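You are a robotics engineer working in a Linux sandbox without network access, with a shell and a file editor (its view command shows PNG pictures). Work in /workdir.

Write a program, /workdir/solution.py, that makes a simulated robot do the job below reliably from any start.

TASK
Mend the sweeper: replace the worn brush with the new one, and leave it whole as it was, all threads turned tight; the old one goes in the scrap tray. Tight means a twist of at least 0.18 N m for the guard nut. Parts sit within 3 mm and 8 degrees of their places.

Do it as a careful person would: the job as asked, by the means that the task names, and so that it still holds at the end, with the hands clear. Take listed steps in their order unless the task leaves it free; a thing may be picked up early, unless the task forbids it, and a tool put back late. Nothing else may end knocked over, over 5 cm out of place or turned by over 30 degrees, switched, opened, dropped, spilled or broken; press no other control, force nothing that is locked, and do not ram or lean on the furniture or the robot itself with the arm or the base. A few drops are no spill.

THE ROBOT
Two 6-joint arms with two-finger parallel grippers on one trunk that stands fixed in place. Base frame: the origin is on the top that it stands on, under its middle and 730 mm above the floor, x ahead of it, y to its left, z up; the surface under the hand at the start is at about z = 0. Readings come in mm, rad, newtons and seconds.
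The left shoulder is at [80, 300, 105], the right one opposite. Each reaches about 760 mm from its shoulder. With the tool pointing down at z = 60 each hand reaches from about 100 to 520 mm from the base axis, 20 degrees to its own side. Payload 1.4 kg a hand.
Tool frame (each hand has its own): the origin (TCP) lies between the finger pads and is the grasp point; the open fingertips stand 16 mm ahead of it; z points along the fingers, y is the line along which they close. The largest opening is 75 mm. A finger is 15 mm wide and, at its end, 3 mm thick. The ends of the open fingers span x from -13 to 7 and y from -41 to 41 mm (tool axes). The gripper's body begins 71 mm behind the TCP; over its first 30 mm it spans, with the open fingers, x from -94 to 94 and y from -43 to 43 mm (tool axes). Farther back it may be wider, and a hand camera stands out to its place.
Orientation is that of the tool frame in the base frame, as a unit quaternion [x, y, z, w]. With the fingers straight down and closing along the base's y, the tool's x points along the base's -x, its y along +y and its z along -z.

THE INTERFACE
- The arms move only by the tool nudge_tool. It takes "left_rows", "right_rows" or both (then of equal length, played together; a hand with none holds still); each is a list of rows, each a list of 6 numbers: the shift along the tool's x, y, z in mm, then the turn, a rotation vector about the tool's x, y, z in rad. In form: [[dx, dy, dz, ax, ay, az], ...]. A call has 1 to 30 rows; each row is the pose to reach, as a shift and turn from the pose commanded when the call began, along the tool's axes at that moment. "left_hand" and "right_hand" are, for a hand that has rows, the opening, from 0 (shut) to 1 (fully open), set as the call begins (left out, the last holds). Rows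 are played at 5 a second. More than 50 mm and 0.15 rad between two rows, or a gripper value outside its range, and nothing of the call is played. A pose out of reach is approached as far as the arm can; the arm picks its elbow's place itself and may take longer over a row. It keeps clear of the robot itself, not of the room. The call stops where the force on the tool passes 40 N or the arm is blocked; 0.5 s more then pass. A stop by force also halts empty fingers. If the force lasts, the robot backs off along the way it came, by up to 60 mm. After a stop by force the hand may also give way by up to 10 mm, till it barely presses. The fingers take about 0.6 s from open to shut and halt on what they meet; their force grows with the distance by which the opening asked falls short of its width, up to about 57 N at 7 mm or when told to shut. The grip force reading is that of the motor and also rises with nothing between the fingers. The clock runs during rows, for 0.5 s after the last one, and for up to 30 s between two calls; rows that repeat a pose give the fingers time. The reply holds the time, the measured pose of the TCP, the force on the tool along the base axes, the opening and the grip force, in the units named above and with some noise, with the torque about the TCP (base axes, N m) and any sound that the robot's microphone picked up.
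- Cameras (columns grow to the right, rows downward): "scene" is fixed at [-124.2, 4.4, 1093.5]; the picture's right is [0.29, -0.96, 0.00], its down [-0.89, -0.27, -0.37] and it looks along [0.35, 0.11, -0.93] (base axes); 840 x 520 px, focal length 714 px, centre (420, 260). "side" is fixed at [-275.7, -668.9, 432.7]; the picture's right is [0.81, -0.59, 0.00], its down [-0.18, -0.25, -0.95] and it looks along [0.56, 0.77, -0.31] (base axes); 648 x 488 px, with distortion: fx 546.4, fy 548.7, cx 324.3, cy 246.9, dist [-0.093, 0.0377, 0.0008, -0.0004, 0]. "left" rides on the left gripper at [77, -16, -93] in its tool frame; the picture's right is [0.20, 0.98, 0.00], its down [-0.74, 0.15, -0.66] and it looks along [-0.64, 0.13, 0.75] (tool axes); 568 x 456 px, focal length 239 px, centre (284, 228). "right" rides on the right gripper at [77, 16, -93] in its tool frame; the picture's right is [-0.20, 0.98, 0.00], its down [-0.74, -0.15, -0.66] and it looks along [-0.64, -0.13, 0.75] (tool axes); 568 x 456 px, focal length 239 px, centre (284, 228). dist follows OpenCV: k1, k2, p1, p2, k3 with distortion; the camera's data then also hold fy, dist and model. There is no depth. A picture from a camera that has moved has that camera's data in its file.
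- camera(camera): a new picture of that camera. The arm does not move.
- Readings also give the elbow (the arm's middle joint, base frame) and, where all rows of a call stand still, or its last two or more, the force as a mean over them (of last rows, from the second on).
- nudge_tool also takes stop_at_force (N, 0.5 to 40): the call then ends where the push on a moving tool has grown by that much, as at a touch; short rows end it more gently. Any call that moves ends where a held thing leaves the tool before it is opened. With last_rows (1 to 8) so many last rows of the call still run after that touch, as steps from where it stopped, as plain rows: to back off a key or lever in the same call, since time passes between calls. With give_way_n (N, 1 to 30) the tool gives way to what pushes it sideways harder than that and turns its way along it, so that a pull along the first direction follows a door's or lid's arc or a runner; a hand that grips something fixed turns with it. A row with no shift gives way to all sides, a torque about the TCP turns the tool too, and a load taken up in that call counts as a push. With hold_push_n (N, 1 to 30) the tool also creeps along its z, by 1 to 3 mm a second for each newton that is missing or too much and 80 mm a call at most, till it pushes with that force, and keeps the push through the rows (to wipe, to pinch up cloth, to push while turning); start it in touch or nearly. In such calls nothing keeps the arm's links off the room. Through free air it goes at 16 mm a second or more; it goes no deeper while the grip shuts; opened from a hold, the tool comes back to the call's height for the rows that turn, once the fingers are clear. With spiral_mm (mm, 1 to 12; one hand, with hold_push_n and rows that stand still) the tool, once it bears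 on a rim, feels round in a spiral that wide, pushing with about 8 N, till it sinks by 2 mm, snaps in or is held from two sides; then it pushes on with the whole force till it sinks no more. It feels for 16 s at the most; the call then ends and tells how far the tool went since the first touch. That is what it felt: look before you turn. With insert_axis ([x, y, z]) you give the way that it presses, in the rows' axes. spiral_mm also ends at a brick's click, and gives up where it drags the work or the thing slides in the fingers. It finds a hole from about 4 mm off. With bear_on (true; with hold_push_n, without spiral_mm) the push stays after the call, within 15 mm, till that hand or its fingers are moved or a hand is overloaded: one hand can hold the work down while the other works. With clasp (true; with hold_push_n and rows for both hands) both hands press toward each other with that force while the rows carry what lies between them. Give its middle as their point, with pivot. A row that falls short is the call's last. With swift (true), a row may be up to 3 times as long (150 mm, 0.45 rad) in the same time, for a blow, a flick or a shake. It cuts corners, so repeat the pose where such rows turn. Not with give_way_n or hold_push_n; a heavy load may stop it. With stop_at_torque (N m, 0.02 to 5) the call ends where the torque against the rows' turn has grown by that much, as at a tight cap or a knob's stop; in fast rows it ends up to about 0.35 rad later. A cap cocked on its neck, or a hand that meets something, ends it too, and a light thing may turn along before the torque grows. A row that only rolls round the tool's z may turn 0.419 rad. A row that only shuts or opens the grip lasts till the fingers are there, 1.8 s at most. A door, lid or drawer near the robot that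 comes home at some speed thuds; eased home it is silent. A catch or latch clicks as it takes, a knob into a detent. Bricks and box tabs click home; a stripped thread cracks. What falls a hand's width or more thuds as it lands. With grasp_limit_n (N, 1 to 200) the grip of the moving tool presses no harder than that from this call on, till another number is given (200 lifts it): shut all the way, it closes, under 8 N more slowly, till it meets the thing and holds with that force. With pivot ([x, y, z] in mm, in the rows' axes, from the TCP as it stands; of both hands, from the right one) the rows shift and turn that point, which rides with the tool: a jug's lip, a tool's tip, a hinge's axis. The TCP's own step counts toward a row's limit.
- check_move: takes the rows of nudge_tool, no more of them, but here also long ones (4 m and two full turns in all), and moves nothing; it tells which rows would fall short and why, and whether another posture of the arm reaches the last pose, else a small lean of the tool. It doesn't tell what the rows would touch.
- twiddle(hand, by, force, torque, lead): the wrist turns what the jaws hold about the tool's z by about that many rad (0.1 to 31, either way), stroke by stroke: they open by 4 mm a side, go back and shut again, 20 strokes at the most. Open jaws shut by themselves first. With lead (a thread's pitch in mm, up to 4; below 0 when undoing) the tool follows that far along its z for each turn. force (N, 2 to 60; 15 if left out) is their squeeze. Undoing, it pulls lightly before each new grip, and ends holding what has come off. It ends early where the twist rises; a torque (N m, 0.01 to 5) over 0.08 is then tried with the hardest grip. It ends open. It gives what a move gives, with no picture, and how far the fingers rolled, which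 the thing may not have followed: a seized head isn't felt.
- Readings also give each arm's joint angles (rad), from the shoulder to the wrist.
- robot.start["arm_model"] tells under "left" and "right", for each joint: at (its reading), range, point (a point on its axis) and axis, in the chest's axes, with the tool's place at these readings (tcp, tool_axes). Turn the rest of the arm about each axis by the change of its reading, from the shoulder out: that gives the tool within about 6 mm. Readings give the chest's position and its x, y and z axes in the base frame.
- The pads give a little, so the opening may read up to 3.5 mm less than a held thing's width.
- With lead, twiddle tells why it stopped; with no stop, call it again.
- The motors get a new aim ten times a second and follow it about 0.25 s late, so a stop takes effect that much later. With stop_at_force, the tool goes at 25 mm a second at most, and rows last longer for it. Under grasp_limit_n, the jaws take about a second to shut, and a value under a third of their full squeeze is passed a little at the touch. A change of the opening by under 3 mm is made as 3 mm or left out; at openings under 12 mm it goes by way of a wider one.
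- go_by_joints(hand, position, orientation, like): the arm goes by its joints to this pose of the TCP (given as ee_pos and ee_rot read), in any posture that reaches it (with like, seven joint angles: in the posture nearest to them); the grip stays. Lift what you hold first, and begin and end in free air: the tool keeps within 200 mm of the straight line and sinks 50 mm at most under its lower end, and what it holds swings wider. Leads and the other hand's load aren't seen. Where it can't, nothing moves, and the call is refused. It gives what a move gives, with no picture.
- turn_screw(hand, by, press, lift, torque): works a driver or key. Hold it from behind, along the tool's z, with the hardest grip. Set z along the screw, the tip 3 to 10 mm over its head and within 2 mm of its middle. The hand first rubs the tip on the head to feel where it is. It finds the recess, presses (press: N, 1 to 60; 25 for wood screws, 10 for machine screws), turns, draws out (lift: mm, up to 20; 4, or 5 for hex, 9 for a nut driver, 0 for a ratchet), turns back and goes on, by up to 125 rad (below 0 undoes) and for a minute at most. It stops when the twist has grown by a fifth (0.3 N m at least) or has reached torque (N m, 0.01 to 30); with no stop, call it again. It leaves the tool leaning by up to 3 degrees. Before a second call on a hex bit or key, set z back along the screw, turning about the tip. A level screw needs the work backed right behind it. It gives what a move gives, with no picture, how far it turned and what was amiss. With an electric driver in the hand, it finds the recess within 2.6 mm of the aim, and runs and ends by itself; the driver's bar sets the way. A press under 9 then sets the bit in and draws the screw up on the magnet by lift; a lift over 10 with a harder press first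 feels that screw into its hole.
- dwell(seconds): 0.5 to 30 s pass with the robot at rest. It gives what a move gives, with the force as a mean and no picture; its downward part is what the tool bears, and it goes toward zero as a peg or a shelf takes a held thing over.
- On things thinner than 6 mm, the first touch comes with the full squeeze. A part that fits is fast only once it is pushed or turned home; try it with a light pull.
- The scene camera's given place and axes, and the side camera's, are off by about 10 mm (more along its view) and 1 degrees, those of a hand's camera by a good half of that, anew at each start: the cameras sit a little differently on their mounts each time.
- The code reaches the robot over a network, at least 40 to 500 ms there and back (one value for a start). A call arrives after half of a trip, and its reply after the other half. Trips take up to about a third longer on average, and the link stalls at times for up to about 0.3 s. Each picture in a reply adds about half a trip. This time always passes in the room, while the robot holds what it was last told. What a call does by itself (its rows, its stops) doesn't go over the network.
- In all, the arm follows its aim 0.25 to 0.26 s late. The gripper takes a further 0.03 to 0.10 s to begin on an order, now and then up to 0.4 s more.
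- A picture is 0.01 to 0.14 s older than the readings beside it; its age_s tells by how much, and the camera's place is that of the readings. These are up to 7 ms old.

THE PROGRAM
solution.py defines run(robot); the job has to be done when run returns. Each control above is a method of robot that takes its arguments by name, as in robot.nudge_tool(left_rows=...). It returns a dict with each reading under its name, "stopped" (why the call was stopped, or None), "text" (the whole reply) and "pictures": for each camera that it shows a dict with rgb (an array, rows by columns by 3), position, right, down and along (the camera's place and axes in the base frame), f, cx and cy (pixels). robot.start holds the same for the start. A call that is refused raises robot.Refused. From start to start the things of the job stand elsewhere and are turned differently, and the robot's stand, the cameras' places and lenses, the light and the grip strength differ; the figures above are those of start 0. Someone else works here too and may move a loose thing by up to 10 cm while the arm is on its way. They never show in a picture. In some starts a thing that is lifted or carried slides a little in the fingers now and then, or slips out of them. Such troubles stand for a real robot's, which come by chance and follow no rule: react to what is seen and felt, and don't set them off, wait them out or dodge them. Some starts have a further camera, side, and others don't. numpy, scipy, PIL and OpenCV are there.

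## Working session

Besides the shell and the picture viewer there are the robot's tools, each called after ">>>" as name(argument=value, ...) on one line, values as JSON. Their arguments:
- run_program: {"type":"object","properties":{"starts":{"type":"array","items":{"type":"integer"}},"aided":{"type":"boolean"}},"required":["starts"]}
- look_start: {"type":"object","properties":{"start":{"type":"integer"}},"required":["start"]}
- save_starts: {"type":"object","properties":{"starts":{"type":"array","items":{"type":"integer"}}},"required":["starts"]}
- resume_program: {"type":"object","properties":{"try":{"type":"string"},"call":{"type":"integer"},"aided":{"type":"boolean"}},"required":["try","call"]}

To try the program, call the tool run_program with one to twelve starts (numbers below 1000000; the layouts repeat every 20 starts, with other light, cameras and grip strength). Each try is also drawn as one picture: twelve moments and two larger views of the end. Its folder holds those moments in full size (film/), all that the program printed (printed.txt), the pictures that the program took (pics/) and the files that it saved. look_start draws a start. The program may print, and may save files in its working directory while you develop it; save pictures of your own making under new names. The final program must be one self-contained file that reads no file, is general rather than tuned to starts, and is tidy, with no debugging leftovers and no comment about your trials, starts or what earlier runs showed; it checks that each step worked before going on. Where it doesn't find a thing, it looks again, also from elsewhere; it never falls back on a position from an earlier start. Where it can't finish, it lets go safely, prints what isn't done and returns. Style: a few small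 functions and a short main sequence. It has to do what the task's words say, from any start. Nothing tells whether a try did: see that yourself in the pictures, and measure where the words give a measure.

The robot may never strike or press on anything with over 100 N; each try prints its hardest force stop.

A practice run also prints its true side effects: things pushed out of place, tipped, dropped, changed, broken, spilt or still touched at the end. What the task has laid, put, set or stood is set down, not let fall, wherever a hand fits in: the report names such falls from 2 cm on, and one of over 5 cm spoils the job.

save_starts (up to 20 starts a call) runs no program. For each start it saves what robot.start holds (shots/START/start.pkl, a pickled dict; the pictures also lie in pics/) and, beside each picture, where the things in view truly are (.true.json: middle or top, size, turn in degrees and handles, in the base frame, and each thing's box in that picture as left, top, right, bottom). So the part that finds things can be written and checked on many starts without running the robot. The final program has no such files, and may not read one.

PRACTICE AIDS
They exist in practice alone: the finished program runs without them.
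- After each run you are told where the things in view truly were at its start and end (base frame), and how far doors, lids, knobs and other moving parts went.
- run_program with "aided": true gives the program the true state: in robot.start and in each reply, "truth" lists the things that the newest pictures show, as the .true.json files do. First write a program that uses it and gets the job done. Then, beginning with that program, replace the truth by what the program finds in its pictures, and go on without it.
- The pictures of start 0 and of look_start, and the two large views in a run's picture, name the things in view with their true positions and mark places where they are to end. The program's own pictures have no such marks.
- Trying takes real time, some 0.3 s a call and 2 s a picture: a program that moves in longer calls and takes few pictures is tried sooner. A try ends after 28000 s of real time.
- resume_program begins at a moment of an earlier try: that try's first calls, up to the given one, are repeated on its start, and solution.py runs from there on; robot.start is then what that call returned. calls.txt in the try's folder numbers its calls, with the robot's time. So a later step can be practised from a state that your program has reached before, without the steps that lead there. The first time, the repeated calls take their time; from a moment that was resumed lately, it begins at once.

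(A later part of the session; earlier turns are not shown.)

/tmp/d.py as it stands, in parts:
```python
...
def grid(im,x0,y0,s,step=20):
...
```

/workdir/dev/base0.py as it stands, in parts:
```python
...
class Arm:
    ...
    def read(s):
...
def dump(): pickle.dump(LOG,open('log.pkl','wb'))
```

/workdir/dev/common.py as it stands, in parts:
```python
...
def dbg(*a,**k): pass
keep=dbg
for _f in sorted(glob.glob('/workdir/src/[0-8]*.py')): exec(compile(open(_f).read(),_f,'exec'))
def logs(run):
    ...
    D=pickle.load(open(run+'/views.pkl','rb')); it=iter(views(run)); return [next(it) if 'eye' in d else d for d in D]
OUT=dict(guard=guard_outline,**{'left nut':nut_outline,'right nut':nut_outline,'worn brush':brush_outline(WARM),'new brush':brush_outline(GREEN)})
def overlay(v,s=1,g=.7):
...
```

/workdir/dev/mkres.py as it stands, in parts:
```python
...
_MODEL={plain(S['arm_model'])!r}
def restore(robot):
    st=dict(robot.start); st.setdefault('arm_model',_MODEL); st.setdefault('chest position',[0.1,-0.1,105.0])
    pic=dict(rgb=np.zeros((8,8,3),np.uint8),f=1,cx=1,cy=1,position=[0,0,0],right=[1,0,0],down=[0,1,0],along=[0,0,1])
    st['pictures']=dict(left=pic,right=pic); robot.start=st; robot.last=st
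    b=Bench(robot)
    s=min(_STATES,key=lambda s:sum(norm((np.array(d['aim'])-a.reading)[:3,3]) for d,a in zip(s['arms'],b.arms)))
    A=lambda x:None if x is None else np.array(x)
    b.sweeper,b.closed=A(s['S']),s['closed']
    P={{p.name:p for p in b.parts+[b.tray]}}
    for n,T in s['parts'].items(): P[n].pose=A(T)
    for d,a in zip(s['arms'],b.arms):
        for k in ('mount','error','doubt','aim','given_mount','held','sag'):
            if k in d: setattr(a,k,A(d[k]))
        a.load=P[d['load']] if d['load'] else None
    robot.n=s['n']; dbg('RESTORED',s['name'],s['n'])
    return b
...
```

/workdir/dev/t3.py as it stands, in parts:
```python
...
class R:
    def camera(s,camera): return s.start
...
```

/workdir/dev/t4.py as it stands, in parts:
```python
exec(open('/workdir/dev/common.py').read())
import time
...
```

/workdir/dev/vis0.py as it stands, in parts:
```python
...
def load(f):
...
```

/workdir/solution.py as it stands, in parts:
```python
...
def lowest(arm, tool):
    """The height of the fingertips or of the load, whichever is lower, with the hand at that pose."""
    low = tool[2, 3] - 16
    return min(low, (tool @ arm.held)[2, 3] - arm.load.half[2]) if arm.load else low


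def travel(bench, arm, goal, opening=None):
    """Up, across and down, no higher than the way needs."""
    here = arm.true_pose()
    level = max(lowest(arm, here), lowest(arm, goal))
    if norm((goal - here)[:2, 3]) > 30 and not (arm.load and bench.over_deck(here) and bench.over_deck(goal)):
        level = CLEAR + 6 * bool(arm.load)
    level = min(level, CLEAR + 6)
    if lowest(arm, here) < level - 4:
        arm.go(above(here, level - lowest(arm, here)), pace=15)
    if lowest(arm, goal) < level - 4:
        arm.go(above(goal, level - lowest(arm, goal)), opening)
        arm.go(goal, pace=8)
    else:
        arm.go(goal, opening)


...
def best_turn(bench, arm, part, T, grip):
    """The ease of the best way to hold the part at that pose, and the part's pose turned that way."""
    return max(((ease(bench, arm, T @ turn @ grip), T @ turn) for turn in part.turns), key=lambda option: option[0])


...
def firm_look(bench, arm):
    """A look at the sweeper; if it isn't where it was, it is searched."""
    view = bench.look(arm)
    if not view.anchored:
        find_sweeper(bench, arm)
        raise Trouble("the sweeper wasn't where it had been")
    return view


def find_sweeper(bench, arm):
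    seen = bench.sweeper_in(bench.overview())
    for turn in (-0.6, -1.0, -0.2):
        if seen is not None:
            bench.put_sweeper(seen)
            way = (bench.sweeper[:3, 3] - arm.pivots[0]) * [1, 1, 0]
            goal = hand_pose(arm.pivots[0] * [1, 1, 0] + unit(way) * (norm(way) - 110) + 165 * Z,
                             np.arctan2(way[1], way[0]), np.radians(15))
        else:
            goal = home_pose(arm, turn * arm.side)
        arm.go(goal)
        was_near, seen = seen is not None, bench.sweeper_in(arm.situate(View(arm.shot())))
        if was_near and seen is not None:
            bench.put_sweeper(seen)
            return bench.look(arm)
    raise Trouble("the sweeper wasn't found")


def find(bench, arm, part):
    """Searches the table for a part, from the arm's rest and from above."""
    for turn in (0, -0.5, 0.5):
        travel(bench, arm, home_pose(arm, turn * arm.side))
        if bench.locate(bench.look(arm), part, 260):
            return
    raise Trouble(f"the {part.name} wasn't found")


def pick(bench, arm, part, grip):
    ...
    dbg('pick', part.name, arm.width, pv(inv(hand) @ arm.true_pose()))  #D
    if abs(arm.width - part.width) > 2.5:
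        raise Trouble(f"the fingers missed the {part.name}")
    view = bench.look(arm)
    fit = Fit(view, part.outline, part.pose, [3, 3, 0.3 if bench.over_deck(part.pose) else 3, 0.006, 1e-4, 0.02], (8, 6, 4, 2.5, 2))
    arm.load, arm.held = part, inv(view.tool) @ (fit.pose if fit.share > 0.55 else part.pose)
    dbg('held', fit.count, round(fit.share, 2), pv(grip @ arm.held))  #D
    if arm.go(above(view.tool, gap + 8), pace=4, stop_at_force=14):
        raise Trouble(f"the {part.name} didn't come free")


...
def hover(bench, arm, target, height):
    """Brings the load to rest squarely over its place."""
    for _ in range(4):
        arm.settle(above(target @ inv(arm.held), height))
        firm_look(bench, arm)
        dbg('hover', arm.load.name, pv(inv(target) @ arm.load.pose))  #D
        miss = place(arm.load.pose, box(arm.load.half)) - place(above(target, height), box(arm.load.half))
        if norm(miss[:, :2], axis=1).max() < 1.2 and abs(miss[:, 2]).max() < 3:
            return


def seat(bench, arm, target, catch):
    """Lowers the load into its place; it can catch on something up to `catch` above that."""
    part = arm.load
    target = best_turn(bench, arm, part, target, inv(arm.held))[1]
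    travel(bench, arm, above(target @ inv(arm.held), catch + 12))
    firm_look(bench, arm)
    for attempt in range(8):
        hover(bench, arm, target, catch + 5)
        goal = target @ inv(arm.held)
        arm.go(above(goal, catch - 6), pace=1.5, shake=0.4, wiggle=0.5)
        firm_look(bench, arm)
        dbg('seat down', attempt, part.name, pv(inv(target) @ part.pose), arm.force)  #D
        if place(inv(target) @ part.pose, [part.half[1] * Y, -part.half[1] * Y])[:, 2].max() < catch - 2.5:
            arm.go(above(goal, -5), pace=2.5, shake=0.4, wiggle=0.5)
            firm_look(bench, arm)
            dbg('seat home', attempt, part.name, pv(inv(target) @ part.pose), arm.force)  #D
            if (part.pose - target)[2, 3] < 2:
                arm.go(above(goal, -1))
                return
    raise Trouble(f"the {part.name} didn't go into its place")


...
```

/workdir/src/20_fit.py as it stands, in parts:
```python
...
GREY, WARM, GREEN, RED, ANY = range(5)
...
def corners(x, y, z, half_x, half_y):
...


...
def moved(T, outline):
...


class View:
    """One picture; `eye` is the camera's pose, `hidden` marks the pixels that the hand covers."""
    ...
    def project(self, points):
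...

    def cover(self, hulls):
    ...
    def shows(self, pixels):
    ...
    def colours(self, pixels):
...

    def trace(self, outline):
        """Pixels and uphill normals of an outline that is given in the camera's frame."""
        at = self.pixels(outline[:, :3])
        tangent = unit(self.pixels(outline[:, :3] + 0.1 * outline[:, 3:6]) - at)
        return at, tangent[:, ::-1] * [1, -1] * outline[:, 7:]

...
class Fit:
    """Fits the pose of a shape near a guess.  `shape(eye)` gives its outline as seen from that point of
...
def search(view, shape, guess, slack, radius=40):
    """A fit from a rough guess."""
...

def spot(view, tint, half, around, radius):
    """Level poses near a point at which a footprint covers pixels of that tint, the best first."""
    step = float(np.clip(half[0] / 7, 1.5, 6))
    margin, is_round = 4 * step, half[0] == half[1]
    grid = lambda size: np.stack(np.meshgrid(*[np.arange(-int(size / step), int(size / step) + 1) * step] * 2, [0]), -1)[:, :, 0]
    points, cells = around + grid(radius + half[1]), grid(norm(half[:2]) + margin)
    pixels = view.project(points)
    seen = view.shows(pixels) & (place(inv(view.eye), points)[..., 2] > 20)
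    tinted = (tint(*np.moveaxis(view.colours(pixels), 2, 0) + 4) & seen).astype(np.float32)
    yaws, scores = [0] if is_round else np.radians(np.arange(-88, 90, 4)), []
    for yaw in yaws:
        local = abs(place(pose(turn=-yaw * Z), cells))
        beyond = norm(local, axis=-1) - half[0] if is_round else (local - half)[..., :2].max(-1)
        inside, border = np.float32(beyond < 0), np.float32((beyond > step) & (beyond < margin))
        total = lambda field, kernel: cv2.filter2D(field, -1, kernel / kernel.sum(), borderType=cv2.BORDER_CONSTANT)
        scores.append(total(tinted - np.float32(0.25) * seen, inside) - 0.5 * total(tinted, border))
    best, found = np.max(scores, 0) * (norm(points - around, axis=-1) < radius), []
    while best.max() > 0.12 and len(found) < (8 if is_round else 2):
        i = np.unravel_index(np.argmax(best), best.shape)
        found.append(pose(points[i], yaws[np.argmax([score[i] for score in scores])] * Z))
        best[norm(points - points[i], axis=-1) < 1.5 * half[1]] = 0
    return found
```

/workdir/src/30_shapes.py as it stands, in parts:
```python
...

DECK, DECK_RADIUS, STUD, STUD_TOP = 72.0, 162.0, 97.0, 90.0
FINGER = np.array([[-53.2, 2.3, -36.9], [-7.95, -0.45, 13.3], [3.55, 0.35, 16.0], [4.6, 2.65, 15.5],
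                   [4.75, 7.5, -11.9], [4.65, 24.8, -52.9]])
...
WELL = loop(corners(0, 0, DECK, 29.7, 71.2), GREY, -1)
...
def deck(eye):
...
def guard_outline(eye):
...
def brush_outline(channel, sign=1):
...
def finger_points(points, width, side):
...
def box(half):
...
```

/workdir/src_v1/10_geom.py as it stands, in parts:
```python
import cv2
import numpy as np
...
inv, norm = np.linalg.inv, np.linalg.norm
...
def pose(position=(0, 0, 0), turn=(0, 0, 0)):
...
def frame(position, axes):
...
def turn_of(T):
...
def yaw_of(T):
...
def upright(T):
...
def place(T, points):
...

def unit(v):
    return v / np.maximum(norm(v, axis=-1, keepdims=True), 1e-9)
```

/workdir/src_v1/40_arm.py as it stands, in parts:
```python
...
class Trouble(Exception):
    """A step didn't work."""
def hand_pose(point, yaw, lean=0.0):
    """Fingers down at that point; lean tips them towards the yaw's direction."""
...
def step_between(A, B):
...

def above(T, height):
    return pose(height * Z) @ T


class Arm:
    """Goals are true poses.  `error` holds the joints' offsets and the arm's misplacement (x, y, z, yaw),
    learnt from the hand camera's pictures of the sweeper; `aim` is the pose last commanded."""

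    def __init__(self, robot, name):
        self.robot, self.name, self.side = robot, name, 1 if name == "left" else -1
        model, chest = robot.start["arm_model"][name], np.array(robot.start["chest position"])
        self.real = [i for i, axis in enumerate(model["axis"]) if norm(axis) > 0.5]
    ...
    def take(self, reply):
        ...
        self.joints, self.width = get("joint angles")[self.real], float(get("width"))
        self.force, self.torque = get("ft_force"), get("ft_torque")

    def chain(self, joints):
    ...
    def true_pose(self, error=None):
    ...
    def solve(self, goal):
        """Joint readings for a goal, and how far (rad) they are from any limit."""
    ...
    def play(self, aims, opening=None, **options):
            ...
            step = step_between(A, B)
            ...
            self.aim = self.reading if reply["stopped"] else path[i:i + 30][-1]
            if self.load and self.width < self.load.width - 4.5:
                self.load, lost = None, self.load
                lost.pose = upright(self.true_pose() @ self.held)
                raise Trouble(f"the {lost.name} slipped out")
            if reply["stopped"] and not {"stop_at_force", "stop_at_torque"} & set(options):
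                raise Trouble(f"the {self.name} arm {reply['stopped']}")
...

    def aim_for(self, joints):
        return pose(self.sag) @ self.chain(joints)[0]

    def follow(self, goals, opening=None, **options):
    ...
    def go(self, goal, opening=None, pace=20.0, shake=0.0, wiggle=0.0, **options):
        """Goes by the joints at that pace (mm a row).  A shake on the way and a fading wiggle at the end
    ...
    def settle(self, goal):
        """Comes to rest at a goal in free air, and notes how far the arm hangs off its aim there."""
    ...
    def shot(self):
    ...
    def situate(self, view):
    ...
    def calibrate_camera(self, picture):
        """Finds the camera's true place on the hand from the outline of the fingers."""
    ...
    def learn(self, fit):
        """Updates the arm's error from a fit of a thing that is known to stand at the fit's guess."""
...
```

```bash
cd /workdir; python3 - <<'EOF'
p='src/20_fit.py'; s=open(p).read()
s=s.replace('''    def trace(self, outline):''','''    def tinted(self, tint, points):
        """Which of the points have the tint, and which show at all."""
        pixels = self.project(points)
        seen = self.shows(pixels) & (place(inv(self.eye), points)[..., 2] > 20)
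        levels = (self.colours(pixels) + 4) / np.percentile(self.smooth[..., 1], 85)
        return tint(*np.moveaxis(levels, -1, 0)) & seen, seen

    def trace(self, outline):''')
a=s.index('def spot(')
s=s[:a]+'''def grid(half_x, half_y, step):
    x, y = (np.arange(-int(half / step), int(half / step) + 1) * step for half in (half_x, half_y))
    return np.stack(np.meshgrid(x, y, [0]), -1)[:, :, 0]


def mean_under(field, footprint):
    return cv2.filter2D(np.float32(field), -1, np.float32(footprint / footprint.sum()), borderType=cv2.BORDER_CONSTANT)


def spot(view, tint, half, around, radius):
    """Level poses near a point at which a footprint covers pixels of that tint, the best first."""
    step, is_round = float(np.clip(half[0] / 7, 1.5, 6)), half[0] == half[1]
    points, cells = around + grid(*[radius + half[1]] * 2, step), grid(*[norm(half[:2]) + 4 * step] * 2, step)
    tinted, seen = view.tinted(tint, points)
    yaws, scores = [0] if is_round else np.radians(np.arange(-88, 90, 4)), []
    for yaw in yaws:
        local = abs(place(pose(turn=-yaw * Z), cells))
        beyond = norm(local, axis=-1) - half[0] if is_round else (local - half)[..., :2].max(-1)
        border = (beyond > step) & (beyond < 4 * step)
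        scores.append(mean_under(tinted - 0.25 * seen, beyond < 0) - 0.5 * mean_under(tinted, border))
    best, found = np.max(scores, 0) * (norm(points - around, axis=-1) < radius), []
    while best.max() > 0.12 and len(found) < (8 if is_round else 3):
        i = np.unravel_index(np.argmax(best), best.shape)
        found.append(pose(points[i], yaws[np.argmax([score[i] for score in scores])] * Z))
        best[norm(points - points[i], axis=-1) < max(half[1], 20)] = 0
    return found


'''
open(p,'w').write(s)

p='src/10_geom.py'; s=open(p).read()
s=s.replace('''def unit(v):''','''def above(T, height):
    return pose(height * Z) @ T


def apart(A, B):
    """The distance between two poses as seen from above."""
    return norm((A - B)[:2, 3])


def unit(v):''')
open(p,'w').write(s)

p='src/30_shapes.py'; s=open(p).read()
s=s.replace('''DECK, DECK_RADIUS, STUD, STUD_TOP = 72.0, 162.0, 97.0, 90.0
''','''DECK, DECK_RADIUS, STUD = 72.0, 162.0, 97.0
FIXTURES = [(pose((x, s * y, DECK)), half) for s in (1, -1) for x, y, half in ((-32, 142, (30, 11, 25)), (0, STUD, (3, 3, 18)))]
''')
open(p,'w').write(s)

p='src/40_arm.py'; s=open(p).read()
s=s.replace('''def above(T, height):
    return pose(height * Z) @ T


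''','')
s=s.replace('''        self.force, self.torque = get("ft_force"), get("ft_torque")
''','''        self.twist, self.squeeze = get("ft_torque")[2], float(get("gripper_force"))
        self.force = get("ft_force")  #D
''')
s=s.replace('''            if self.load and self.width < self.load.width - 4.5:
                self.load, lost = None, self.load
                lost.pose = upright(self.true_pose() @ self.held)
                raise Trouble(f"the {lost.name} slipped out")
''','''            if self.load and (self.width < self.load.width - 4.5 or "left the tool" in str(reply["stopped"])):
                raise self.unload().lost("slipped out")
''')
s=s.replace('''    def aim_for(self, joints):''','''    def unload(self):
        part, self.load, self.sag = self.load, None, np.zeros(3)
        part.pose = upright(self.true_pose() @ self.held)
        return part

    def aim_for(self, joints):''')
open(p,'w').write(s)
EOF
cat > src/50_bench.py <<'EOF'
# ---------------------------------------------------------------- the things, and where they are

SLIDES = [(y, tilt) for y in (-12, -6, 0, 6, 12) for tilt in (-0.12, 0, 0.12)]
FLIP = pose(turn=np.pi * Z)


def orange(r, g, b):
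    return (r > 1.4 * g) & (g > 1.35 * b)


def red(r, g, b):
    return (r > 1.6 * g) & (g < 1.35 * b)


def green(r, g, b):
    return (g > 1.2 * r) & (g > 1.12 * b)


def brown(r, g, b):
    return (r > 1.13 * b) & (r < 1.4 * g) & (r > g) & (g > 0.17) & (g < 0.65)


def black(r, g, b):
    return 150 * g < 0.8 * cv2.medianBlur(np.uint8(np.minimum(150 * g, 255)), 41)


class Part:
    """`home` is its place in the sweeper's frame and `turns` leave it looking the same.  In a grip, `tip` is
    the fingertips' height and `width` the fingers' reading; they come and go at `opening`."""

    def __init__(self, name, half, tint, outline, home=None, turns=(), tip=0.0, width=0.0, opening=0.0):
        self.name, self.half, self.tint, self.outline, self.home = name, np.array(half, float), tint, outline, home
        self.turns, self.tip, self.width, self.opening = turns, tip, width, opening
        self.is_round, self.rolls = half[0] == half[1], half[0] == half[2]
        self.pose, self.sure = None, False

    def lost(self, why):
        self.sure = False
        return Trouble(f"the {self.name} {why}")

    def hull(self):
        return place(self.pose, box(self.half))

    def grip(self, lean, along=0.0):
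        """The hand in the part's frame."""
        T = hand_pose((0, 0, 0), np.pi / 2, lean)
        lowest = place(T, FINGER[1:3] * [1, 0, 1])[:, 2].min()
        return pose(np.array([0, along, self.tip]) - [*place(T, [-3, 0, 10])[:2], lowest]) @ T


class Nut(Part):
    """`height` is how far up its stud it has been turned."""

    def __init__(self, arm):
        spins = [pose(turn=a * Z) for a in np.radians(np.arange(0, 360, 15))]
        super().__init__(f"{arm.name} nut", (13, 13, 6), black, nut_outline, (0, arm.side * STUD, DECK + 15), spins, -3.5, 24.4, 44)
        self.height = 0.0


def brush(name, tint, channel):
    rolls = [flip @ pose(turn=roll * Y) for flip in (pose(), FLIP) for roll in np.radians([0, 8, -8, 16, -16])]
    return Part(name, (17, 70, 17), tint, brush_outline(channel), (0, 0, DECK - 5.3), rolls, -6, 32.2, 44)


class Bench:
    """The arms and the things.  All poses are in a frame that stays with the sweeper if that slides."""

    def __init__(self, robot):
        self.robot = robot
        self.arms = self.left, self.right = Arm(robot, "left"), Arm(robot, "right")
        self.guard = Part("guard", (29, 110, 4.5), orange, guard_outline, (0, 0, DECK + 4.5), [pose(), FLIP], -3, 56.5, 75)
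        self.nuts = {arm: Nut(arm) for arm in self.arms}
        self.worn, self.new = brush("worn brush", brown, ANY), brush("new brush", green, GREEN)
        self.tray = Part("scrap tray", (55, 115, 15), red, tray_outline)
        self.parts = [self.guard, *self.nuts.values(), self.worn, self.new]
        self.sweeper, self.sure, self.busy = None, False, self.left

    def on_sweeper(self, point):
        return self.sweeper @ pose(point)

    def over_deck(self, T):
        return apart(T, self.sweeper) < DECK_RADIUS

    def holder(self, part):
        return next((arm for arm in self.arms if arm.load is part), None)

    def closed(self):
        guard = self.guard
        return guard.pose is None or guard.sure and not self.holder(guard) and apart(guard.pose, self.sweeper) < 4

    def outline(self, eye):
        if not self.closed():
            return np.vstack([deck(eye), WELL])
        T = pose(self.guard.home) if self.guard.pose is None else inv(self.sweeper) @ self.guard.pose
        return np.vstack([deck(eye), moved(T, guard_outline(place(inv(T), eye)))])

    def spot_sweeper(self, view):
        """Searches a picture for the sweeper, and tells whether it is there; what lies on it goes along."""
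        guesses = [] if self.sweeper is None else [self.sweeper]
        if self.closed():
            guards = spot(view, orange, self.guard.half, np.array([360, 0, DECK + 9]), 300)
            guesses += [above(guess, -DECK - 9) for guess in guards]
        fits = [search(view, self.outline, guess, [40, 40, 15, 0.05, 0.05, 0.1], 80 if guess is self.sweeper else 24)
                for guess in guesses]
        fit = max(fits, key=lambda f: f.count, default=None)
        dbg('spot_sweeper', fit and (fit.count, round(fit.share, 2), pv(fit.pose)))  #D
        if not fit or fit.share < 0.45 or fit.count < 100:
            return False
        new = pose(place(fit.pose, DECK * Z) * [1, 1, 0], yaw_of(fit.pose) * Z)
        for part in self.parts:
            if part.pose is not None and self.over_deck(part.pose):
                part.pose = new @ inv(self.sweeper) @ part.pose
        self.sweeper = new
        return True

    def look(self, arm):
        """A picture from the hand, which also tells where the hand truly is and how its load sits."""
        view = arm.situate(View(arm.shot()))
        if arm.load:
            arm.load.pose = view.tool @ arm.held
        in_the_way = [part for part in self.parts if part.sure and not (part is self.guard and self.closed())]
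        view.hidden |= view.cover([part.hull() for part in in_the_way])
        fit = Fit(view, self.outline, self.sweeper, [6, 6, 6, 0.03, 0.03, 0.03], (9, 6, 4, 2.5, 2))
        must_show = len(fit.outline) > 100 and self.over_deck(view.tool)
        if must_show and fit.share < 0.75:
            fit = max(fit, search(view, self.outline, self.sweeper, [15, 15, 15, 0.08, 0.08, 0.08]), key=lambda f: f.count)
        _m = self.sweeper @ inv(fit.pose) @ view.tool; _p = view.tool  #D
        keep(view, arm.name, S=self.sweeper, parts={p.name: p.pose for p in self.parts + [self.tray]}, held=arm.held if arm.load else None, load=arm.load and arm.load.name, closed=self.closed(), width=arm.width)  #D
        dbg('look', len(_LOG) - 1, arm.name[0], fit.count, round(fit.share, 2), 'surprise', (_m[:3, 3] - _p[:3, 3]).round(1), np.degrees(turn_of(_m @ inv(_p))).round(1), 'at', place(inv(self.sweeper), view.tool[:3, 3]).round(1))  #D
        if fit.count > 70 and fit.share > 0.55:
            arm.learn(fit)
        elif must_show:
            self.sure = False
            raise Trouble("the sweeper wasn't where it had been")
        arm.situate(view)
        _LOG[-1].update(eye=view.eye.copy(), tool=view.tool, hidden=np.packbits(view.hidden))  #D
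        if arm.load:
            self.check_load(arm, view)
        return view

    def check_load(self, arm, view):
        part, guess = arm.load, view.tool @ arm.held
        still = Fit(view, part.outline, guess, [0.3, 0.3, 0.2, 0.004, 1e-4, 0.004], (3, 2))
        starts = [guess] + [guess @ pose(y * Y, tilt * X) for y, tilt in SLIDES if still.share < 0.65]
        slid = max((Fit(view, part.outline, T, [1, 5, 3, 0.06, 1e-4, 0.02], (10, 7, 5, 3, 2)) for T in starts), key=lambda f: f.count)
        dbg('  load', part.name, still.count, round(still.share, 2), (still.x * still.slack)[:3].round(1), '|', slid.count, pv(inv(guess) @ slid.pose), 'at', pv(inv(self.sweeper) @ upright(guess)))  #D
        if slid.share > 0.55 and slid.count > (1.25 if part.is_round else 1.08) * still.count:
            arm.held = inv(view.tool) @ slid.pose
            dbg('  SLID')  #D
        part.pose = view.tool @ arm.held

    def refit(self, view, part, guess):
        """The best fit of the part near a guess; on the deck it is first tried lying level at the guess's height."""
        spin = 1e-4 if part.is_round else 0.08
        level, loose = [8, 8, 0.5, 0.003, 1e-4, spin], [8, 8, 6, 0.08, 1e-4 if part.rolls else 0.08, spin]
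        fit = Fit(view, part.outline, guess, level if self.over_deck(guess) else loose, (9, 6, 4, 2.5, 2))
        if fit.share < 0.72:
            fit = max(fit, search(view, part.outline, guess, loose, 24), key=lambda f: f.count)
        fit.good = fit.share > 0.6 and fit.count > 25
        if part is self.worn:
            tinted, seen = view.tinted(brown, place(fit.pose, grid(6, 60, 6)))
            fit.good = fit.share > 0.45 and fit.count > 40 and tinted.sum() > 0.5 * seen.sum()
            dbg('    tint', tinted.sum(), seen.sum())  #D
        dbg('  refit', part.name, fit.good, fit.count, round(fit.share, 2), pv(inv(guess) @ fit.pose), 'at', pv(inv(self.sweeper) @ fit.pose))  #D
        return fit

    def locate(self, view, part):
        """Updates the part's pose from a picture; tells whether it was found."""
        fits = [] if part.pose is None else [self.refit(view, part, part.pose)]
        if not (part.sure and fits[0].good):
            guesses = spot(view, part.tint, part.half, view.tool[:3, 3] * [1, 1, 0] + part.half[2] * Z, 270)
            guesses = [guess for guess in guesses if not self.over_deck(guess)]
            if part.home:
                guesses += [self.on_sweeper(part.home)]
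                guesses += spot(view, part.tint, part.half, self.sweeper[:3, 3] + (DECK + part.half[2]) * Z, DECK_RADIUS)
            fits += [self.refit(view, part, guess) for guess in guesses]
        twins = [nut.pose for nut in self.nuts.values() if part.is_round and nut is not part]
        fits = [fit for fit in fits if fit.good and all(apart(fit.pose, twin) > 20 for twin in twins)]
        part.sure = bool(fits)
        if fits:
            part.pose = max(fits, key=lambda f: f.share).pose
        dbg('  locate', part.name, part.sure and pv(inv(self.sweeper) @ part.pose))  #D
        return part.sure


EOF
cat > src/60_moves.py <<'EOF'
# ---------------------------------------------------------------- moving about and searching

CLEAR = 108.0
LEANS = np.radians([15, 20, 10, 25])
SPIRAL = [pose(turn=0.8 * i * Z)[:3, 0] * min(i / 5, (29 - i) / 2, 4.5) for i in range(30)]


def lowest(arm, tool):
    """The height of the fingertips or of the load, whichever is lower, with the hand at that pose."""
    return min(tool[2, 3] - 16, *(place(tool @ arm.held, box(arm.load.half))[:, 2] if arm.load else [np.inf]))


def travel(bench, arm, goal, opening=None):
    """Up, across and down, no higher than the way needs."""
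    here = arm.true_pose()
    level = max(lowest(arm, here), lowest(arm, goal))
    if apart(goal, here) > 30 or norm(step_between(here, goal)[3:]) > 0.5:
        level = CLEAR + bool(arm.load) * (-6 if bench.over_deck(here) and bench.over_deck(goal) else 6)
    level = min(level, CLEAR + 6)
    if lowest(arm, here) < level - 4:
        arm.go(above(here, level - lowest(arm, here)), pace=15)
    if lowest(arm, goal) < level - 4:
        arm.go(above(goal, level - lowest(arm, goal)), opening)
        arm.go(goal, pace=8)
    else:
        arm.go(goal, opening)


def home_pose(arm):
    return hand_pose(arm.pivots[0] * [1, 1, 0] + [150, 35 * arm.side, 170], 0, np.radians(8))


def go_home(bench, arm):
    if apart(arm.true_pose(), home_pose(arm)) > 30 or arm.true_pose()[2, 3] < 140:
        travel(bench, arm, home_pose(arm))


def make_way_for(bench, arm):
    for other in bench.arms:
        if other is not arm:
            go_home(bench, other)
    bench.busy = arm


def lookout(arm, point):
    """A pose of the hand from which its camera looks at that point."""
    foot = arm.pivots[0] * [1, 1, 0]
    way = point * [1, 1, 0] - foot
    return hand_pose(foot + unit(way) * np.clip(norm(way) - 100, 140, 340) + 170 * Z, np.arctan2(way[1], way[0]), np.radians(14))


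def lookouts(arm):
    """Poses from which the camera sees, bit by bit, all that the arm can reach."""
    ways = [(240, 0), (420, 0), (420, -0.7), (420, -1.3), (240, -1.3), (240, -0.7), (240, 0.7), (400, 0.6)]
    return [lookout(arm, arm.pivots[0] + reach * pose(turn=turn * arm.side * Z)[:3, 0]) for reach, turn in ways]


def find_sweeper(bench):
    """Finds it in the overview or from a lookout, then takes its place from close by."""
    arm = bench.busy
    for each in bench.arms:
        go_home(bench, each)
    spotted = bench.spot_sweeper(View(bench.robot.camera(camera="scene")["pictures"]["scene"]))
    for goal in lookouts(arm)[1:]:
        arm.go(lookout(arm, bench.sweeper[:3, 3]) if spotted else goal)
        from_near, spotted = spotted, bench.spot_sweeper(arm.situate(View(arm.shot())))
        if from_near and spotted:
            bench.sure = True
            return bench.look(arm)
    raise Trouble("the sweeper wasn't found")


def find(bench, part, first=None):
    """Unless the part's place is known, searches for it: where it was last, then all over the table."""
    if part.sure:
        return
    for arm in sorted(bench.arms, key=lambda arm: arm is not (first or bench.busy)):
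        make_way_for(bench, arm)
        for goal in ([] if part.pose is None else [lookout(arm, part.pose[:3, 3])]) + lookouts(arm):
            travel(bench, arm, goal)
            if bench.locate(bench.look(arm), part):
                return
    raise Trouble(f"the {part.name} wasn't found")


# ---------------------------------------------------------------- picking up and putting down

def ease(bench, arm, part, hand):
    """How well a pose of the hand at a part, and the way down to it, suit the arm."""
    joints, room = arm.solve(hand)
    if room > 0:
        room = min(room, arm.room(above(hand, max(30, CLEAR + 25 - hand[2, 3]))))
    body = place(inv(bench.sweeper) @ hand, corners(20, 0, -71, 72, 40))
    if any((norm(body[:, :2], axis=1) < DECK_RADIUS + 25) & (body[:, 2] < 100)):
        room = min(room, 0.02)
    tips = place(hand, np.vstack([finger_points(FINGER[1:5], part.opening, side) for side in (1, -1)]))
    things = [(other.pose, other.half) for other in bench.parts if other.sure and other is not part]
    things += [(bench.sweeper @ T, half) for T, half in FIXTURES]
    if any((abs(place(inv(T), tips)) < np.add(half, [3, 3, 0])).all(1).any() for T, half in things):
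        room = min(room, 0.02)
    return min(room, 0.16) - 0.01 * abs(joints[5]) - 0.25 * abs(hand[2, 1])


def best_turn(bench, arm, part, T, grip):
    """The ease of the best way to hold the part at that pose, and the part's pose turned that way."""
    options = [(ease(bench, arm, part, T @ turn @ grip) - 0.1 * (turn[1, 1] < 0 and not part.is_round), T @ turn)
               for turn in part.turns]
    return max(options, key=lambda option: option[0])


def best_grip(bench, part, target):
    """The arm and the grip that serve best both where the part lies and at the target."""
    options = []
    for arm, (rank, lean), along, flip in product(
            bench.arms, enumerate(LEANS), (0, -20)[:1 + part.rolls], (pose(), FLIP)[:2 - part.is_round]):
        grip = flip @ part.grip(lean, along)
        worst = min(best_turn(bench, arm, part, T, grip)[0] for T in (part.pose, target))
        options.append((worst - 0.012 * rank + 0.001 * along + 0.02 * (arm is bench.busy), arm, grip))
    dbg('grip', part.name, [(round(o[0], 2), o[1].name[0], pv(o[2])) for o in sorted(options, key=lambda o: -o[0])[:1]])  #D
    return max(options, key=lambda option: option[0])[1:]


def reach_over(bench, arm, part, grip, gap):
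    """Steers the open hand, by its pictures, to that height over the part."""
    for _ in range(3):
        expected = best_turn(bench, arm, part, part.pose, grip)[1]
        travel(bench, arm, above(expected @ grip, gap), part.opening)
        if gap < 40:
            arm.settle(above(expected @ grip, gap))
        if not bench.locate(bench.look(arm), part) or apart(part.pose, expected) > 40:
            break
        if apart(part.pose, expected) < gap / 5:
            return
    raise Trouble(f"the {part.name} wasn't where it had been")


def pick(bench, part, target):
    """Takes the part in a grip that also suits the target, and lifts it a little; gives the arm that holds it."""
    find(bench, part)
    arm, grip = best_grip(bench, part, target)
    make_way_for(bench, arm)
    gap = part.half[2] - part.tip + 7
    reach_over(bench, arm, part, grip, 50)
    reach_over(bench, arm, part, grip, gap)
    part.pose = best_turn(bench, arm, part, part.pose, grip)[1]
    hand = part.pose @ grip
    arm.go(above(hand, gap), wiggle=0.5)
    arm.go(hand, pace=3, shake=0.4, wiggle=0.4)
    if (arm.true_pose() - hand)[2, 3] > 3.5:
        raise part.lost("wasn't free for the fingers")
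    arm.grip(part.width - 7)
    dbg('pick', part.name, arm.width, arm.squeeze, pv(inv(hand) @ arm.true_pose()))  #D
    if abs(arm.width - part.width) > 2.5:
        raise part.lost("wasn't between the fingers")
    view = bench.look(arm)
    fit = Fit(view, part.outline, part.pose, [3, 3, 0.3 if bench.over_deck(part.pose) else 3, 0.006, 1e-4, 0.02], (8, 6, 4, 2.5, 2))
    arm.load, arm.held = part, inv(view.tool) @ (fit.pose if fit.share > 0.55 else part.pose)
    dbg('held', fit.count, round(fit.share, 2), pv(grip @ arm.held))  #D
    if arm.go(above(view.tool, gap + 8), pace=4, stop_at_force=14):
        raise arm.unload().lost("didn't come free")
    return arm


def carry(bench, arm, target, height):
    """Takes the load to that height over the target; gives the target turned as the arm will hold it."""
    target = best_turn(bench, arm, arm.load, target, inv(arm.held))[1]
    travel(bench, arm, above(target @ inv(arm.held), height))
    return target


def lower(arm):
    """Lowers the load till it bears on something."""
    for _ in range(6):
        here = arm.true_pose()
        touched = arm.go(above(here, -min(40, lowest(arm, here) + 25)), pace=2, stop_at_force=4)
        dbg('  lower', touched, (here - arm.true_pose())[:3, 3].round(1))  #D
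        if touched and (here - arm.true_pose())[2, 3] < 3:
            return
    raise Trouble(f"nothing bore the {arm.load.name}")


def let_go(arm):
    part = arm.unload()
    arm.grip(part.opening)
    arm.go(above(arm.true_pose(), 2 * part.half[2] + 12), pace=6)


def set_down(bench, arm, target, gap=10.0):
    target = carry(bench, arm, target, gap)
    bench.look(arm)
    arm.go(above(target @ inv(arm.held), gap), wiggle=0.6)
    lower(arm)
    dbg('set', arm.load.name, pv(inv(target) @ arm.true_pose() @ arm.held))  #D
    if (arm.true_pose() @ arm.held - target)[2, 3] > gap / 2 + 2:
        raise Trouble(f"something was in the way of the {arm.load.name}")
    let_go(arm)


def hover(bench, arm, target, height):
    """Brings the load to rest squarely over its place."""
    for _ in range(4):
        arm.settle(above(target @ inv(arm.held), height))
        bench.look(arm)
        dbg('hover', arm.load.name, pv(inv(target) @ arm.load.pose))  #D
        miss = arm.load.hull() - place(above(target, height), box(arm.load.half))
        if norm(miss[:, :2], axis=1).max() < 1.2 and abs(miss[:, 2]).max() < 3:
            return


def seat(bench, arm, target, catch):
    """Feels the load into its place; it can catch on something up to `catch` above that."""
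    part, target = arm.load, carry(bench, arm, target, catch + 12)
    bench.look(arm)
    for attempt in range(5):
        hover(bench, arm, target, catch + 5)
        goal = target @ inv(arm.held)
        arm.go(above(goal, catch - 1), pace=1.5, shake=0.4, wiggle=0.5)
        arm.follow([pose(shift) @ above(goal, catch - min(5, 2 + i)) for i, shift in enumerate(SPIRAL)])
        bench.look(arm)
        dbg('seat down', attempt, part.name, pv(inv(target) @ part.pose), arm.force)  #D
        if place(inv(target) @ part.pose, [part.half[1] * Y, -part.half[1] * Y])[:, 2].max() < catch - 1.7:
            arm.go(above(goal, -5), pace=2.5, shake=0.4, wiggle=0.5)
            bench.look(arm)
            dbg('seat home', attempt, part.name, pv(inv(target) @ part.pose), arm.force)  #D
            if (part.pose - target)[2, 3] < 2:
                arm.go(above(goal, -1))
                return let_go(arm)
    raise Trouble(f"the {part.name} didn't go into its place")


def confirm(bench, view, part, target, leeway):
    """Checks in a picture that a part that was let go lies at the target."""
    part.pose = upright(part.pose)
    part.pose[2, 3] = target[2, 3]
    if not bench.locate(view, part) or apart(part.pose, target) > leeway or abs(part.pose - target)[2, 3] > 1.5 + leeway / 4:
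        raise part.lost("didn't stay where it was put")


def park(bench, part, point):
    """Lays a part down at that point of the sweeper."""
    target = bench.on_sweeper(point)
    arm = bench.holder(part) or pick(bench, part, target)
    set_down(bench, arm, target)
    confirm(bench, bench.look(arm), part, target, 12)


def put_in(bench, part, catch, height=0.0):
    """Puts a part into its place in the sweeper, or to that height over it."""
    target = above(bench.on_sweeper(part.home), height)
    arm = bench.holder(part) or pick(bench, part, target)
    seat(bench, arm, target, catch)
    confirm(bench, bench.look(arm), part, target, 3)


EOF
cat > src/70_nuts.py <<'EOF'
# ---------------------------------------------------------------- the nuts

PITCH, THREAD, TIGHT = 1.0, 6.0, 0.27


class Wrench:
    """An arm that turns its nut in strokes, between the angles `first` and `last` about the stud."""

    def __init__(self, bench, arm):
        self.arm, self.nut = arm, bench.nuts[arm]
        self.stud = bench.on_sweeper(self.nut.home)
        make_way_for(bench, arm)
        self.plan()
        travel(bench, arm, self.hand((self.first + self.last) / 2, 32), self.nut.opening)
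        bench.look(arm)
        self.plan()
        for angle in (self.last, (self.first + self.last) / 2, self.first):
            arm.go(self.hand(angle, 22))
            bench.look(arm)
        arm.go(self.hand(self.first, 16), wiggle=1)
        arm.go(self.hand(self.first), pace=5)

    def hand(self, angle, lift=0.0):
        return self.stud @ pose((np.clip(self.nut.height, 0, THREAD) + lift) * Z, angle * Z) @ self.grip

    def plan(self):
        """Takes the first grip that leaves room for long strokes, or else the best."""
        way = self.stud[:3, 3] - self.arm.pivots[0]
        middle, options = np.arctan2(way[1], way[0]) - np.pi / 2 - yaw_of(self.stud), []
        for lean in LEANS:
            self.grip, ends = self.nut.grip(lean), [middle, middle]
            for i, step in enumerate((-0.13, 0.13)):
                while abs(ends[i] - middle) < 1.25 and self.arm.room(*[self.hand(ends[i] + step, h) for h in (-3, 22)]) > 0.06:
                    ends[i] += step
            options.append((self.grip, *ends))
        self.grip, self.first, self.last = max(options, key=lambda option: min(option[2] - option[1], 2.1))
        self.lead = (self.last - self.first) / (2 * np.pi) * PITCH
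        dbg('strokes', np.degrees([np.arccos(-self.grip[2, 2]), self.first - middle, self.last - middle]).round())  #D
        if self.last - self.first < 0.6:
            raise Trouble(f"the {self.arm.name} arm has no room to turn its nut")

    def swing(self, start, end, squeeze=0.0, lift=0.0, step=0.28):
        """Grips with that squeeze (mm), or opens, and then turns the hand about the stud."""
        shares = [0, 0, 0, *np.linspace(0, 1, int(abs(end - start) / step) + 2), 1]
        self.arm.follow([self.hand(start + share * (end - start), share * lift) for share in shares],
                        self.nut.width - squeeze if squeeze else self.nut.opening, swift=step > 0.15)
        if squeeze:
            self.check_grip()
            self.nut.height += np.sign(end - start) * self.lead
            self.nut.pose = above(self.stud, np.clip(self.nut.height, 0, THREAD))

    def check_grip(self):
        if abs(self.arm.width - self.nut.width) > 2.5:
            raise self.nut.lost("wasn't between the fingers")

    def draws_off(self):
        """Pulls lightly, and lifts the nut off if it follows."""
        arm, before = self.arm, self.arm.reading[2, 3]
        arm.follow([self.hand(self.last, lift) for lift in (3.5, 7, 7, 7)])
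        dbg('pull', round(self.nut.height, 1), round(arm.reading[2, 3] - before, 1), arm.force)  #D
        if arm.reading[2, 3] - before > 2.5:
            arm.load, arm.held = self.nut, inv(self.grip)
            if not arm.go(self.hand(self.last, 12), pace=3, stop_at_force=7):
                return True
            arm.load = None
        return False

    def twists_tight(self):
        """A clockwise stroke in small steps, which ends where the twist has risen to TIGHT."""
        self.arm.grip(self.nut.width - 7)
        self.check_grip()
        twists = [0.0, 0.0]
        for angle in np.arange(self.last - 0.12, self.first, -0.12):
            self.arm.follow([self.hand(angle, -1.5)] * 3)
            twists.append(self.arm.twist)
            if np.mean(twists[-3:]) > TIGHT:
                dbg('TIGHT', round(self.nut.height, 2), np.round(twists[2:], 2))  #D
                return True
        dbg('twist', round(self.nut.height, 2), np.round(twists[2:], 2))  #D
        self.nut.height -= self.lead
        return False


def on_stud(bench, nut):
    find(bench, nut)
    return not bench.holder(nut) and apart(nut.pose, bench.on_sweeper(nut.home)) < 9


def unscrew(bench, arm):
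    """Turns the nut off its stud and ends holding it."""
    wrench = Wrench(bench, arm)
    nut, first, last = wrench.nut, wrench.first, wrench.last
    for stroke in range(int(2 * THREAD / wrench.lead)):
        wrench.swing(first, last, 7, wrench.lead, 0.28 if stroke else 0.14)
        if nut.height > THREAD - 1.5 and wrench.draws_off():
            return
        wrench.swing(last, first)
    raise Trouble(f"the {nut.name} didn't come off")


def screw_down(bench, arm):
    """Runs the nut down its stud, the last turns slowly, and tightens it."""
    wrench = Wrench(bench, arm)
    nut, first, last = wrench.nut, wrench.first, wrench.last
    while nut.height > -THREAD:
        wrench.swing(first, last)
        if nut.height > THREAD - 0.7:
            wrench.swing(last, first, 4.5, -5, 0.14)
        elif nut.height > 0.3 + wrench.lead:
            wrench.swing(last, first, 4.5, -1.5)
        elif wrench.twists_tight():
            arm.load, arm.held = nut, inv(wrench.grip)
            let_go(arm)
            return confirm(bench, bench.look(arm), nut, wrench.stud, 2)
    nut.height = THREAD
    raise nut.lost("didn't get tight")


EOF
cat > src/80_job.py <<'EOF'
# ---------------------------------------------------------------- the job

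def survey(bench):
    for arm in bench.arms:
        arm.calibrate_camera(arm.shot())
        arm.go(home_pose(arm), 44)
        arm.calibrate_camera(arm.shot())
    find_sweeper(bench)
    for part in (bench.guard, bench.worn, *bench.nuts.values()):
        part.pose, part.sure = bench.on_sweeper(part.home), True


def take_off_nut(bench, arm):
    if on_stud(bench, bench.nuts[arm]):
        unscrew(bench, arm)
    park(bench, bench.nuts[arm], (-127, 60 * arm.side, DECK + 6))


def scrap_worn_brush(bench):
    worn, tray = bench.worn, bench.tray
    find(bench, tray, bench.left)
    arm = bench.holder(worn) or pick(bench, worn, above(tray.pose, 6))
    carry(bench, arm, above(tray.pose, 6), 80)
    if not bench.locate(bench.look(arm), tray):
        raise tray.lost("wasn't where it had been")
    set_down(bench, arm, above(tray.pose, 6), 25)
    view = bench.look(arm)
    bench.locate(view, tray)
    confirm(bench, view, worn, above(tray.pose, 6), 38)


def put_in_new_brush(bench):
    find(bench, bench.new, bench.right)
    put_in(bench, bench.new, 22.5)


def put_on_nut(bench, arm):
    nut = bench.nuts[arm]
    if not on_stud(bench, nut):
        nut.height = THREAD
        put_in(bench, nut, 3, THREAD)
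    screw_down(bench, arm)


def free_hands(bench, keep_load=False):
    for arm in bench.arms:
        if arm.load and not keep_load:
            lower(arm)
            part = arm.load
            let_go(arm)
            part.sure = False
        elif not arm.load and arm.squeeze > 8:
            arm.grip(arm.width + 12)


def withdraw(bench):
    free_hands(bench)
    for arm in bench.arms:
        go_home(bench, arm)


def persist(bench, step, *args):
    """Tries a step till it works, now and then with a fresh grip; tells whether it did."""
    for attempt in range(8):
        try:
            free_hands(bench, attempt % 3 < 2 or not bench.sure)
            if not bench.sure and step not in (survey, withdraw):
                find_sweeper(bench)
            step(bench, *args)
            return True
        except (Trouble, bench.robot.Refused) as trouble:
            print(f"Trouble: {trouble}")
            dbg('TROUBLE', _N[0], trouble)  #D
    return False


def run(robot):
    bench = Bench(robot)
    steps = [("find the sweeper", survey),
             ("take off the left nut", take_off_nut, bench.left),
             ("take off the right nut", take_off_nut, bench.right),
             ("take off the guard", park, bench.guard, (-66, 0, DECK + 4.5)),
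             ("put the worn brush in the scrap tray", scrap_worn_brush),
             ("put in the new brush", put_in_new_brush),
             ("put the guard back", put_in, bench.guard, 18),
             ("screw the right nut tight", put_on_nut, bench.right),
             ("screw the left nut tight", put_on_nut, bench.left)]
    bench, steps = dev_start(bench, steps)  #D
    while steps and persist(bench, *steps[0][1:]):
        state(bench, steps[0][0], len(steps) - 1)  #D
        steps.pop(0)
    if not persist(bench, withdraw):
        steps.append(("take the hands clear",))
    print("Not done: " + "; ".join(step[0] for step in steps) if steps else "The sweeper is mended.")
EOF
sed -i 's/^import cv2$/from itertools import product\n\nimport cv2/' src/10_geom.py
cat > dev/hook.py <<'EOF'

# ---- development only
import pickle as _pk, traceback as _tb
_LOG=[]; _N=[0]; _F=open('dbg.txt','w'); _T={}
def dbg(*a):
    print(*a,file=_F); _F.flush()
def pv(T): return f'{T[:3,3].round(1)} {np.degrees(turn_of(T)).round(1)}'
np.set_printoptions(suppress=True,linewidth=200)
class _Spy:
    def __init__(s,r): s._r=r; s.start=r.start; s.Refused=r.Refused; s.n=0
    def __getattr__(s,k):
        f=getattr(s._r,k)
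        def g(**a):
            r=f(**a); s.n+=1
            txt=[l for l in r['text'].split('\n') if not l.startswith(('left_','right_','chest','clock','taken','head pan'))]
            h='left' if ('left_rows' in a or a.get('hand')=='left') else 'right'
            aa={x:(f'{len(y)}x{np.round(y[-1],2).tolist()}' if x.endswith('_rows') and x!='last_rows' else (round(y,2) if isinstance(y,float) else y)) for x,y in a.items()}
            dbg(f'  [{s.n}]',aa,*([f"t={r['clock']} p={r[h+'_ee_pos']} F={r[h+'_ft_force']} M={r[h+'_ft_torque']} w={r[h+'_width']} g={r[h+'_gripper_force']}"] if 'clock' in r else []),*txt)
            s.last=r; _N[0]=s.n
            new=[]
            for x in r.get('truth') or []:
                if 'centre' not in x or 'wheel' in x['name']: continue
                old=_T.setdefault(x['name'],[]); c=np.array(x['centre'])
                if all(norm(c-o)>2.5 for o in old[-2 if 'nut' in x['name'] else -1:]): new.append((x['name'],x['centre'],x.get('yaw'),x.get('tilt')))
                else: 
                    o=min(old[-2:],key=lambda o:norm(c-o)); old[:]=[p for p in old if p is not o]; c=o
                old.append(c)
            if new: dbg('  TRUE',new)
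            return r
        return g
def keep(view,name,**k):
    _LOG.append(dict(name=name,rgb=view.rgb,f=view.f,centre=view.centre,eye=view.eye.copy(),tool=getattr(view,'tool',None),hidden=np.packbits(view.hidden),**k))
def state(b,name='',left=None):
    _LOG.append(dict(name='state '+name,n=_N[0],left=left,S=b.sweeper,busy=b.busy.name,parts={p.name:p.pose for p in b.parts+[b.tray]},sure={p.name:p.sure for p in b.parts+[b.tray]},heights=[n.height for n in b.nuts.values()],
        arms=[dict(mount=a.mount,error=a.error,doubt=a.doubt,aim=a.aim,given_mount=a.given_mount,held=a.held,sag=a.sag,load=a.load and a.load.name) for a in b.arms]))
    dbg('STATE',name,_N[0])
def dev_start(b,steps):
    if '_STATES' in globals() and b.robot.start['clock']>1:
        s=restore(b)
        if s.get('left'): steps=steps[-s['left']:]
    if 'dev_steps' in globals(): steps=dev_steps(b,steps)
    return b,steps
_run=run
def run(robot):
    robot=_Spy(robot)
    if '_STATES' in globals() and robot.start['clock']>1: patch_start(robot)
    try: _run(robot)
    except Exception:
        dbg(_tb.format_exc()); print("CRASH", _tb.format_exc()[-300:])
    finally: _pk.dump(_LOG,open('views.pkl','wb'))
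EOF
python3 - <<'EOF'
p='/workdir/dev/mkres.py'; s=open(p).read()
a=s.index('def restore(robot):')
s=s[:a]+"""def patch_start(robot):
    st=dict(robot.start); st.setdefault('arm_model',_MODEL); st.setdefault('chest position',[0.1,-0.1,105.0])
    pic=dict(rgb=np.zeros((8,8,3),np.uint8),f=1,cx=1,cy=1,position=[0,0,0],right=[1,0,0],down=[0,1,0],along=[0,0,1])
    st['pictures']=dict(left=pic,right=pic); robot.start=st; robot.last=st
def restore(b):
    s=min(_STATES,key=lambda s:sum(norm((np.array(d['aim'])-a.reading)[:3,3]) for d,a in zip(s['arms'],b.arms)))
    A=lambda x:None if x is None else np.array(x)
    b.sweeper,b.sure,b.busy=A(s['S']),True,getattr(b,s['busy'])
    P={{p.name:p for p in b.parts+[b.tray]}}
    for n,T in s['parts'].items(): P[n].pose=A(T); P[n].sure=s['sure'][n]
    for n,h in zip(b.nuts.values(),s['heights']): n.height=h
    for d,a in zip(s['arms'],b.arms):
        for k in ('mount','error','doubt','aim','given_mount','held','sag'): setattr(a,k,A(d[k]))
        a.load=P[d['load']] if d['load'] else None
    b.robot.n=s['n']; dbg('RESTORED',s['name'],s['n'])
    return s
''')
"""
open(p,'w').write(s)
p='/workdir/dev/common.py'; s=open(p).read()
s=s.replace("'worn brush':brush_outline(WARM)","'scrap tray':tray_outline,'worn brush':brush_outline(ANY)").replace("keep=dbg\n","keep=dbg; _LOG=[{}]; _N=[0]\n")
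open(p,'w').write(s)
EOF
dev/mk.sh; cat dev/t4.py
```

```text
exec(open('/workdir/dev/common.py').read())
import time
class R: pass
seen=set()
for n in range(20):
    r=R(); r.start=pickle.load(open(f'shots/{n}/start.pkl','rb')); b=Bench(r)
    T={t['name']:t for t in json.load(open(f'shots/{n}/pics/000_scene.true.json'))['things'] if 'centre' in t}
    b.sweeper=pose([*T['upturned sweeper']['centre'][:2],0])
    P=lambda nm,z:pose([*T[nm]['centre'][:2],z],np.radians(T[nm]['yaw']+90)*Z)
    def f(a,p,sites):
        e,g=best_grip(b,a,p,sites); o=f'{e:.2f} l{np.degrees(np.arccos(-g[2,2])):.0f} a{g[1,3]:.0f}'
        for s in sites:
            H=best_turn(b,a,p,s,g)[1]@g; o+=f' y{np.degrees(np.arctan2(-H[1,0],-H[0,0])):.0f}r{np.degrees(H[2,1]):.0f}'
        return o
    W=b.on_sweeper(0,0,66.7); t=time.time()
    print(n,b.sweeper[:2,3],'new',f(b.right,b.new,[P('brush',25),W]),end=' | ')
    if tuple(b.sweeper[:2,3]) not in seen:
        seen.add(tuple(b.sweeper[:2,3]))
        print('worn',f(b.left,b.worn,[W,P('scrap tray',21)]),'| guard',*[f(a,b.guard,[b.on_sweeper(0,0,76.5),b.on_sweeper(-66,0,76.5)]) for a in b.arms],end=' ')
        for a in b.arms:
            g,x,y=stroke_plan(a,b.nuts[a],b.on_sweeper(0,a.side*97,87),[b.nuts[a].grip(l) for l in LEANS]); print(f'nut l{np.degrees(np.arccos(-g[2,2])):.0f} {np.degrees(y-x):.0f}',end=' ')
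        print([round(a.room(home_pose(a,t)),2) for a in b.arms for t in (0,)],end='')
    print()
```

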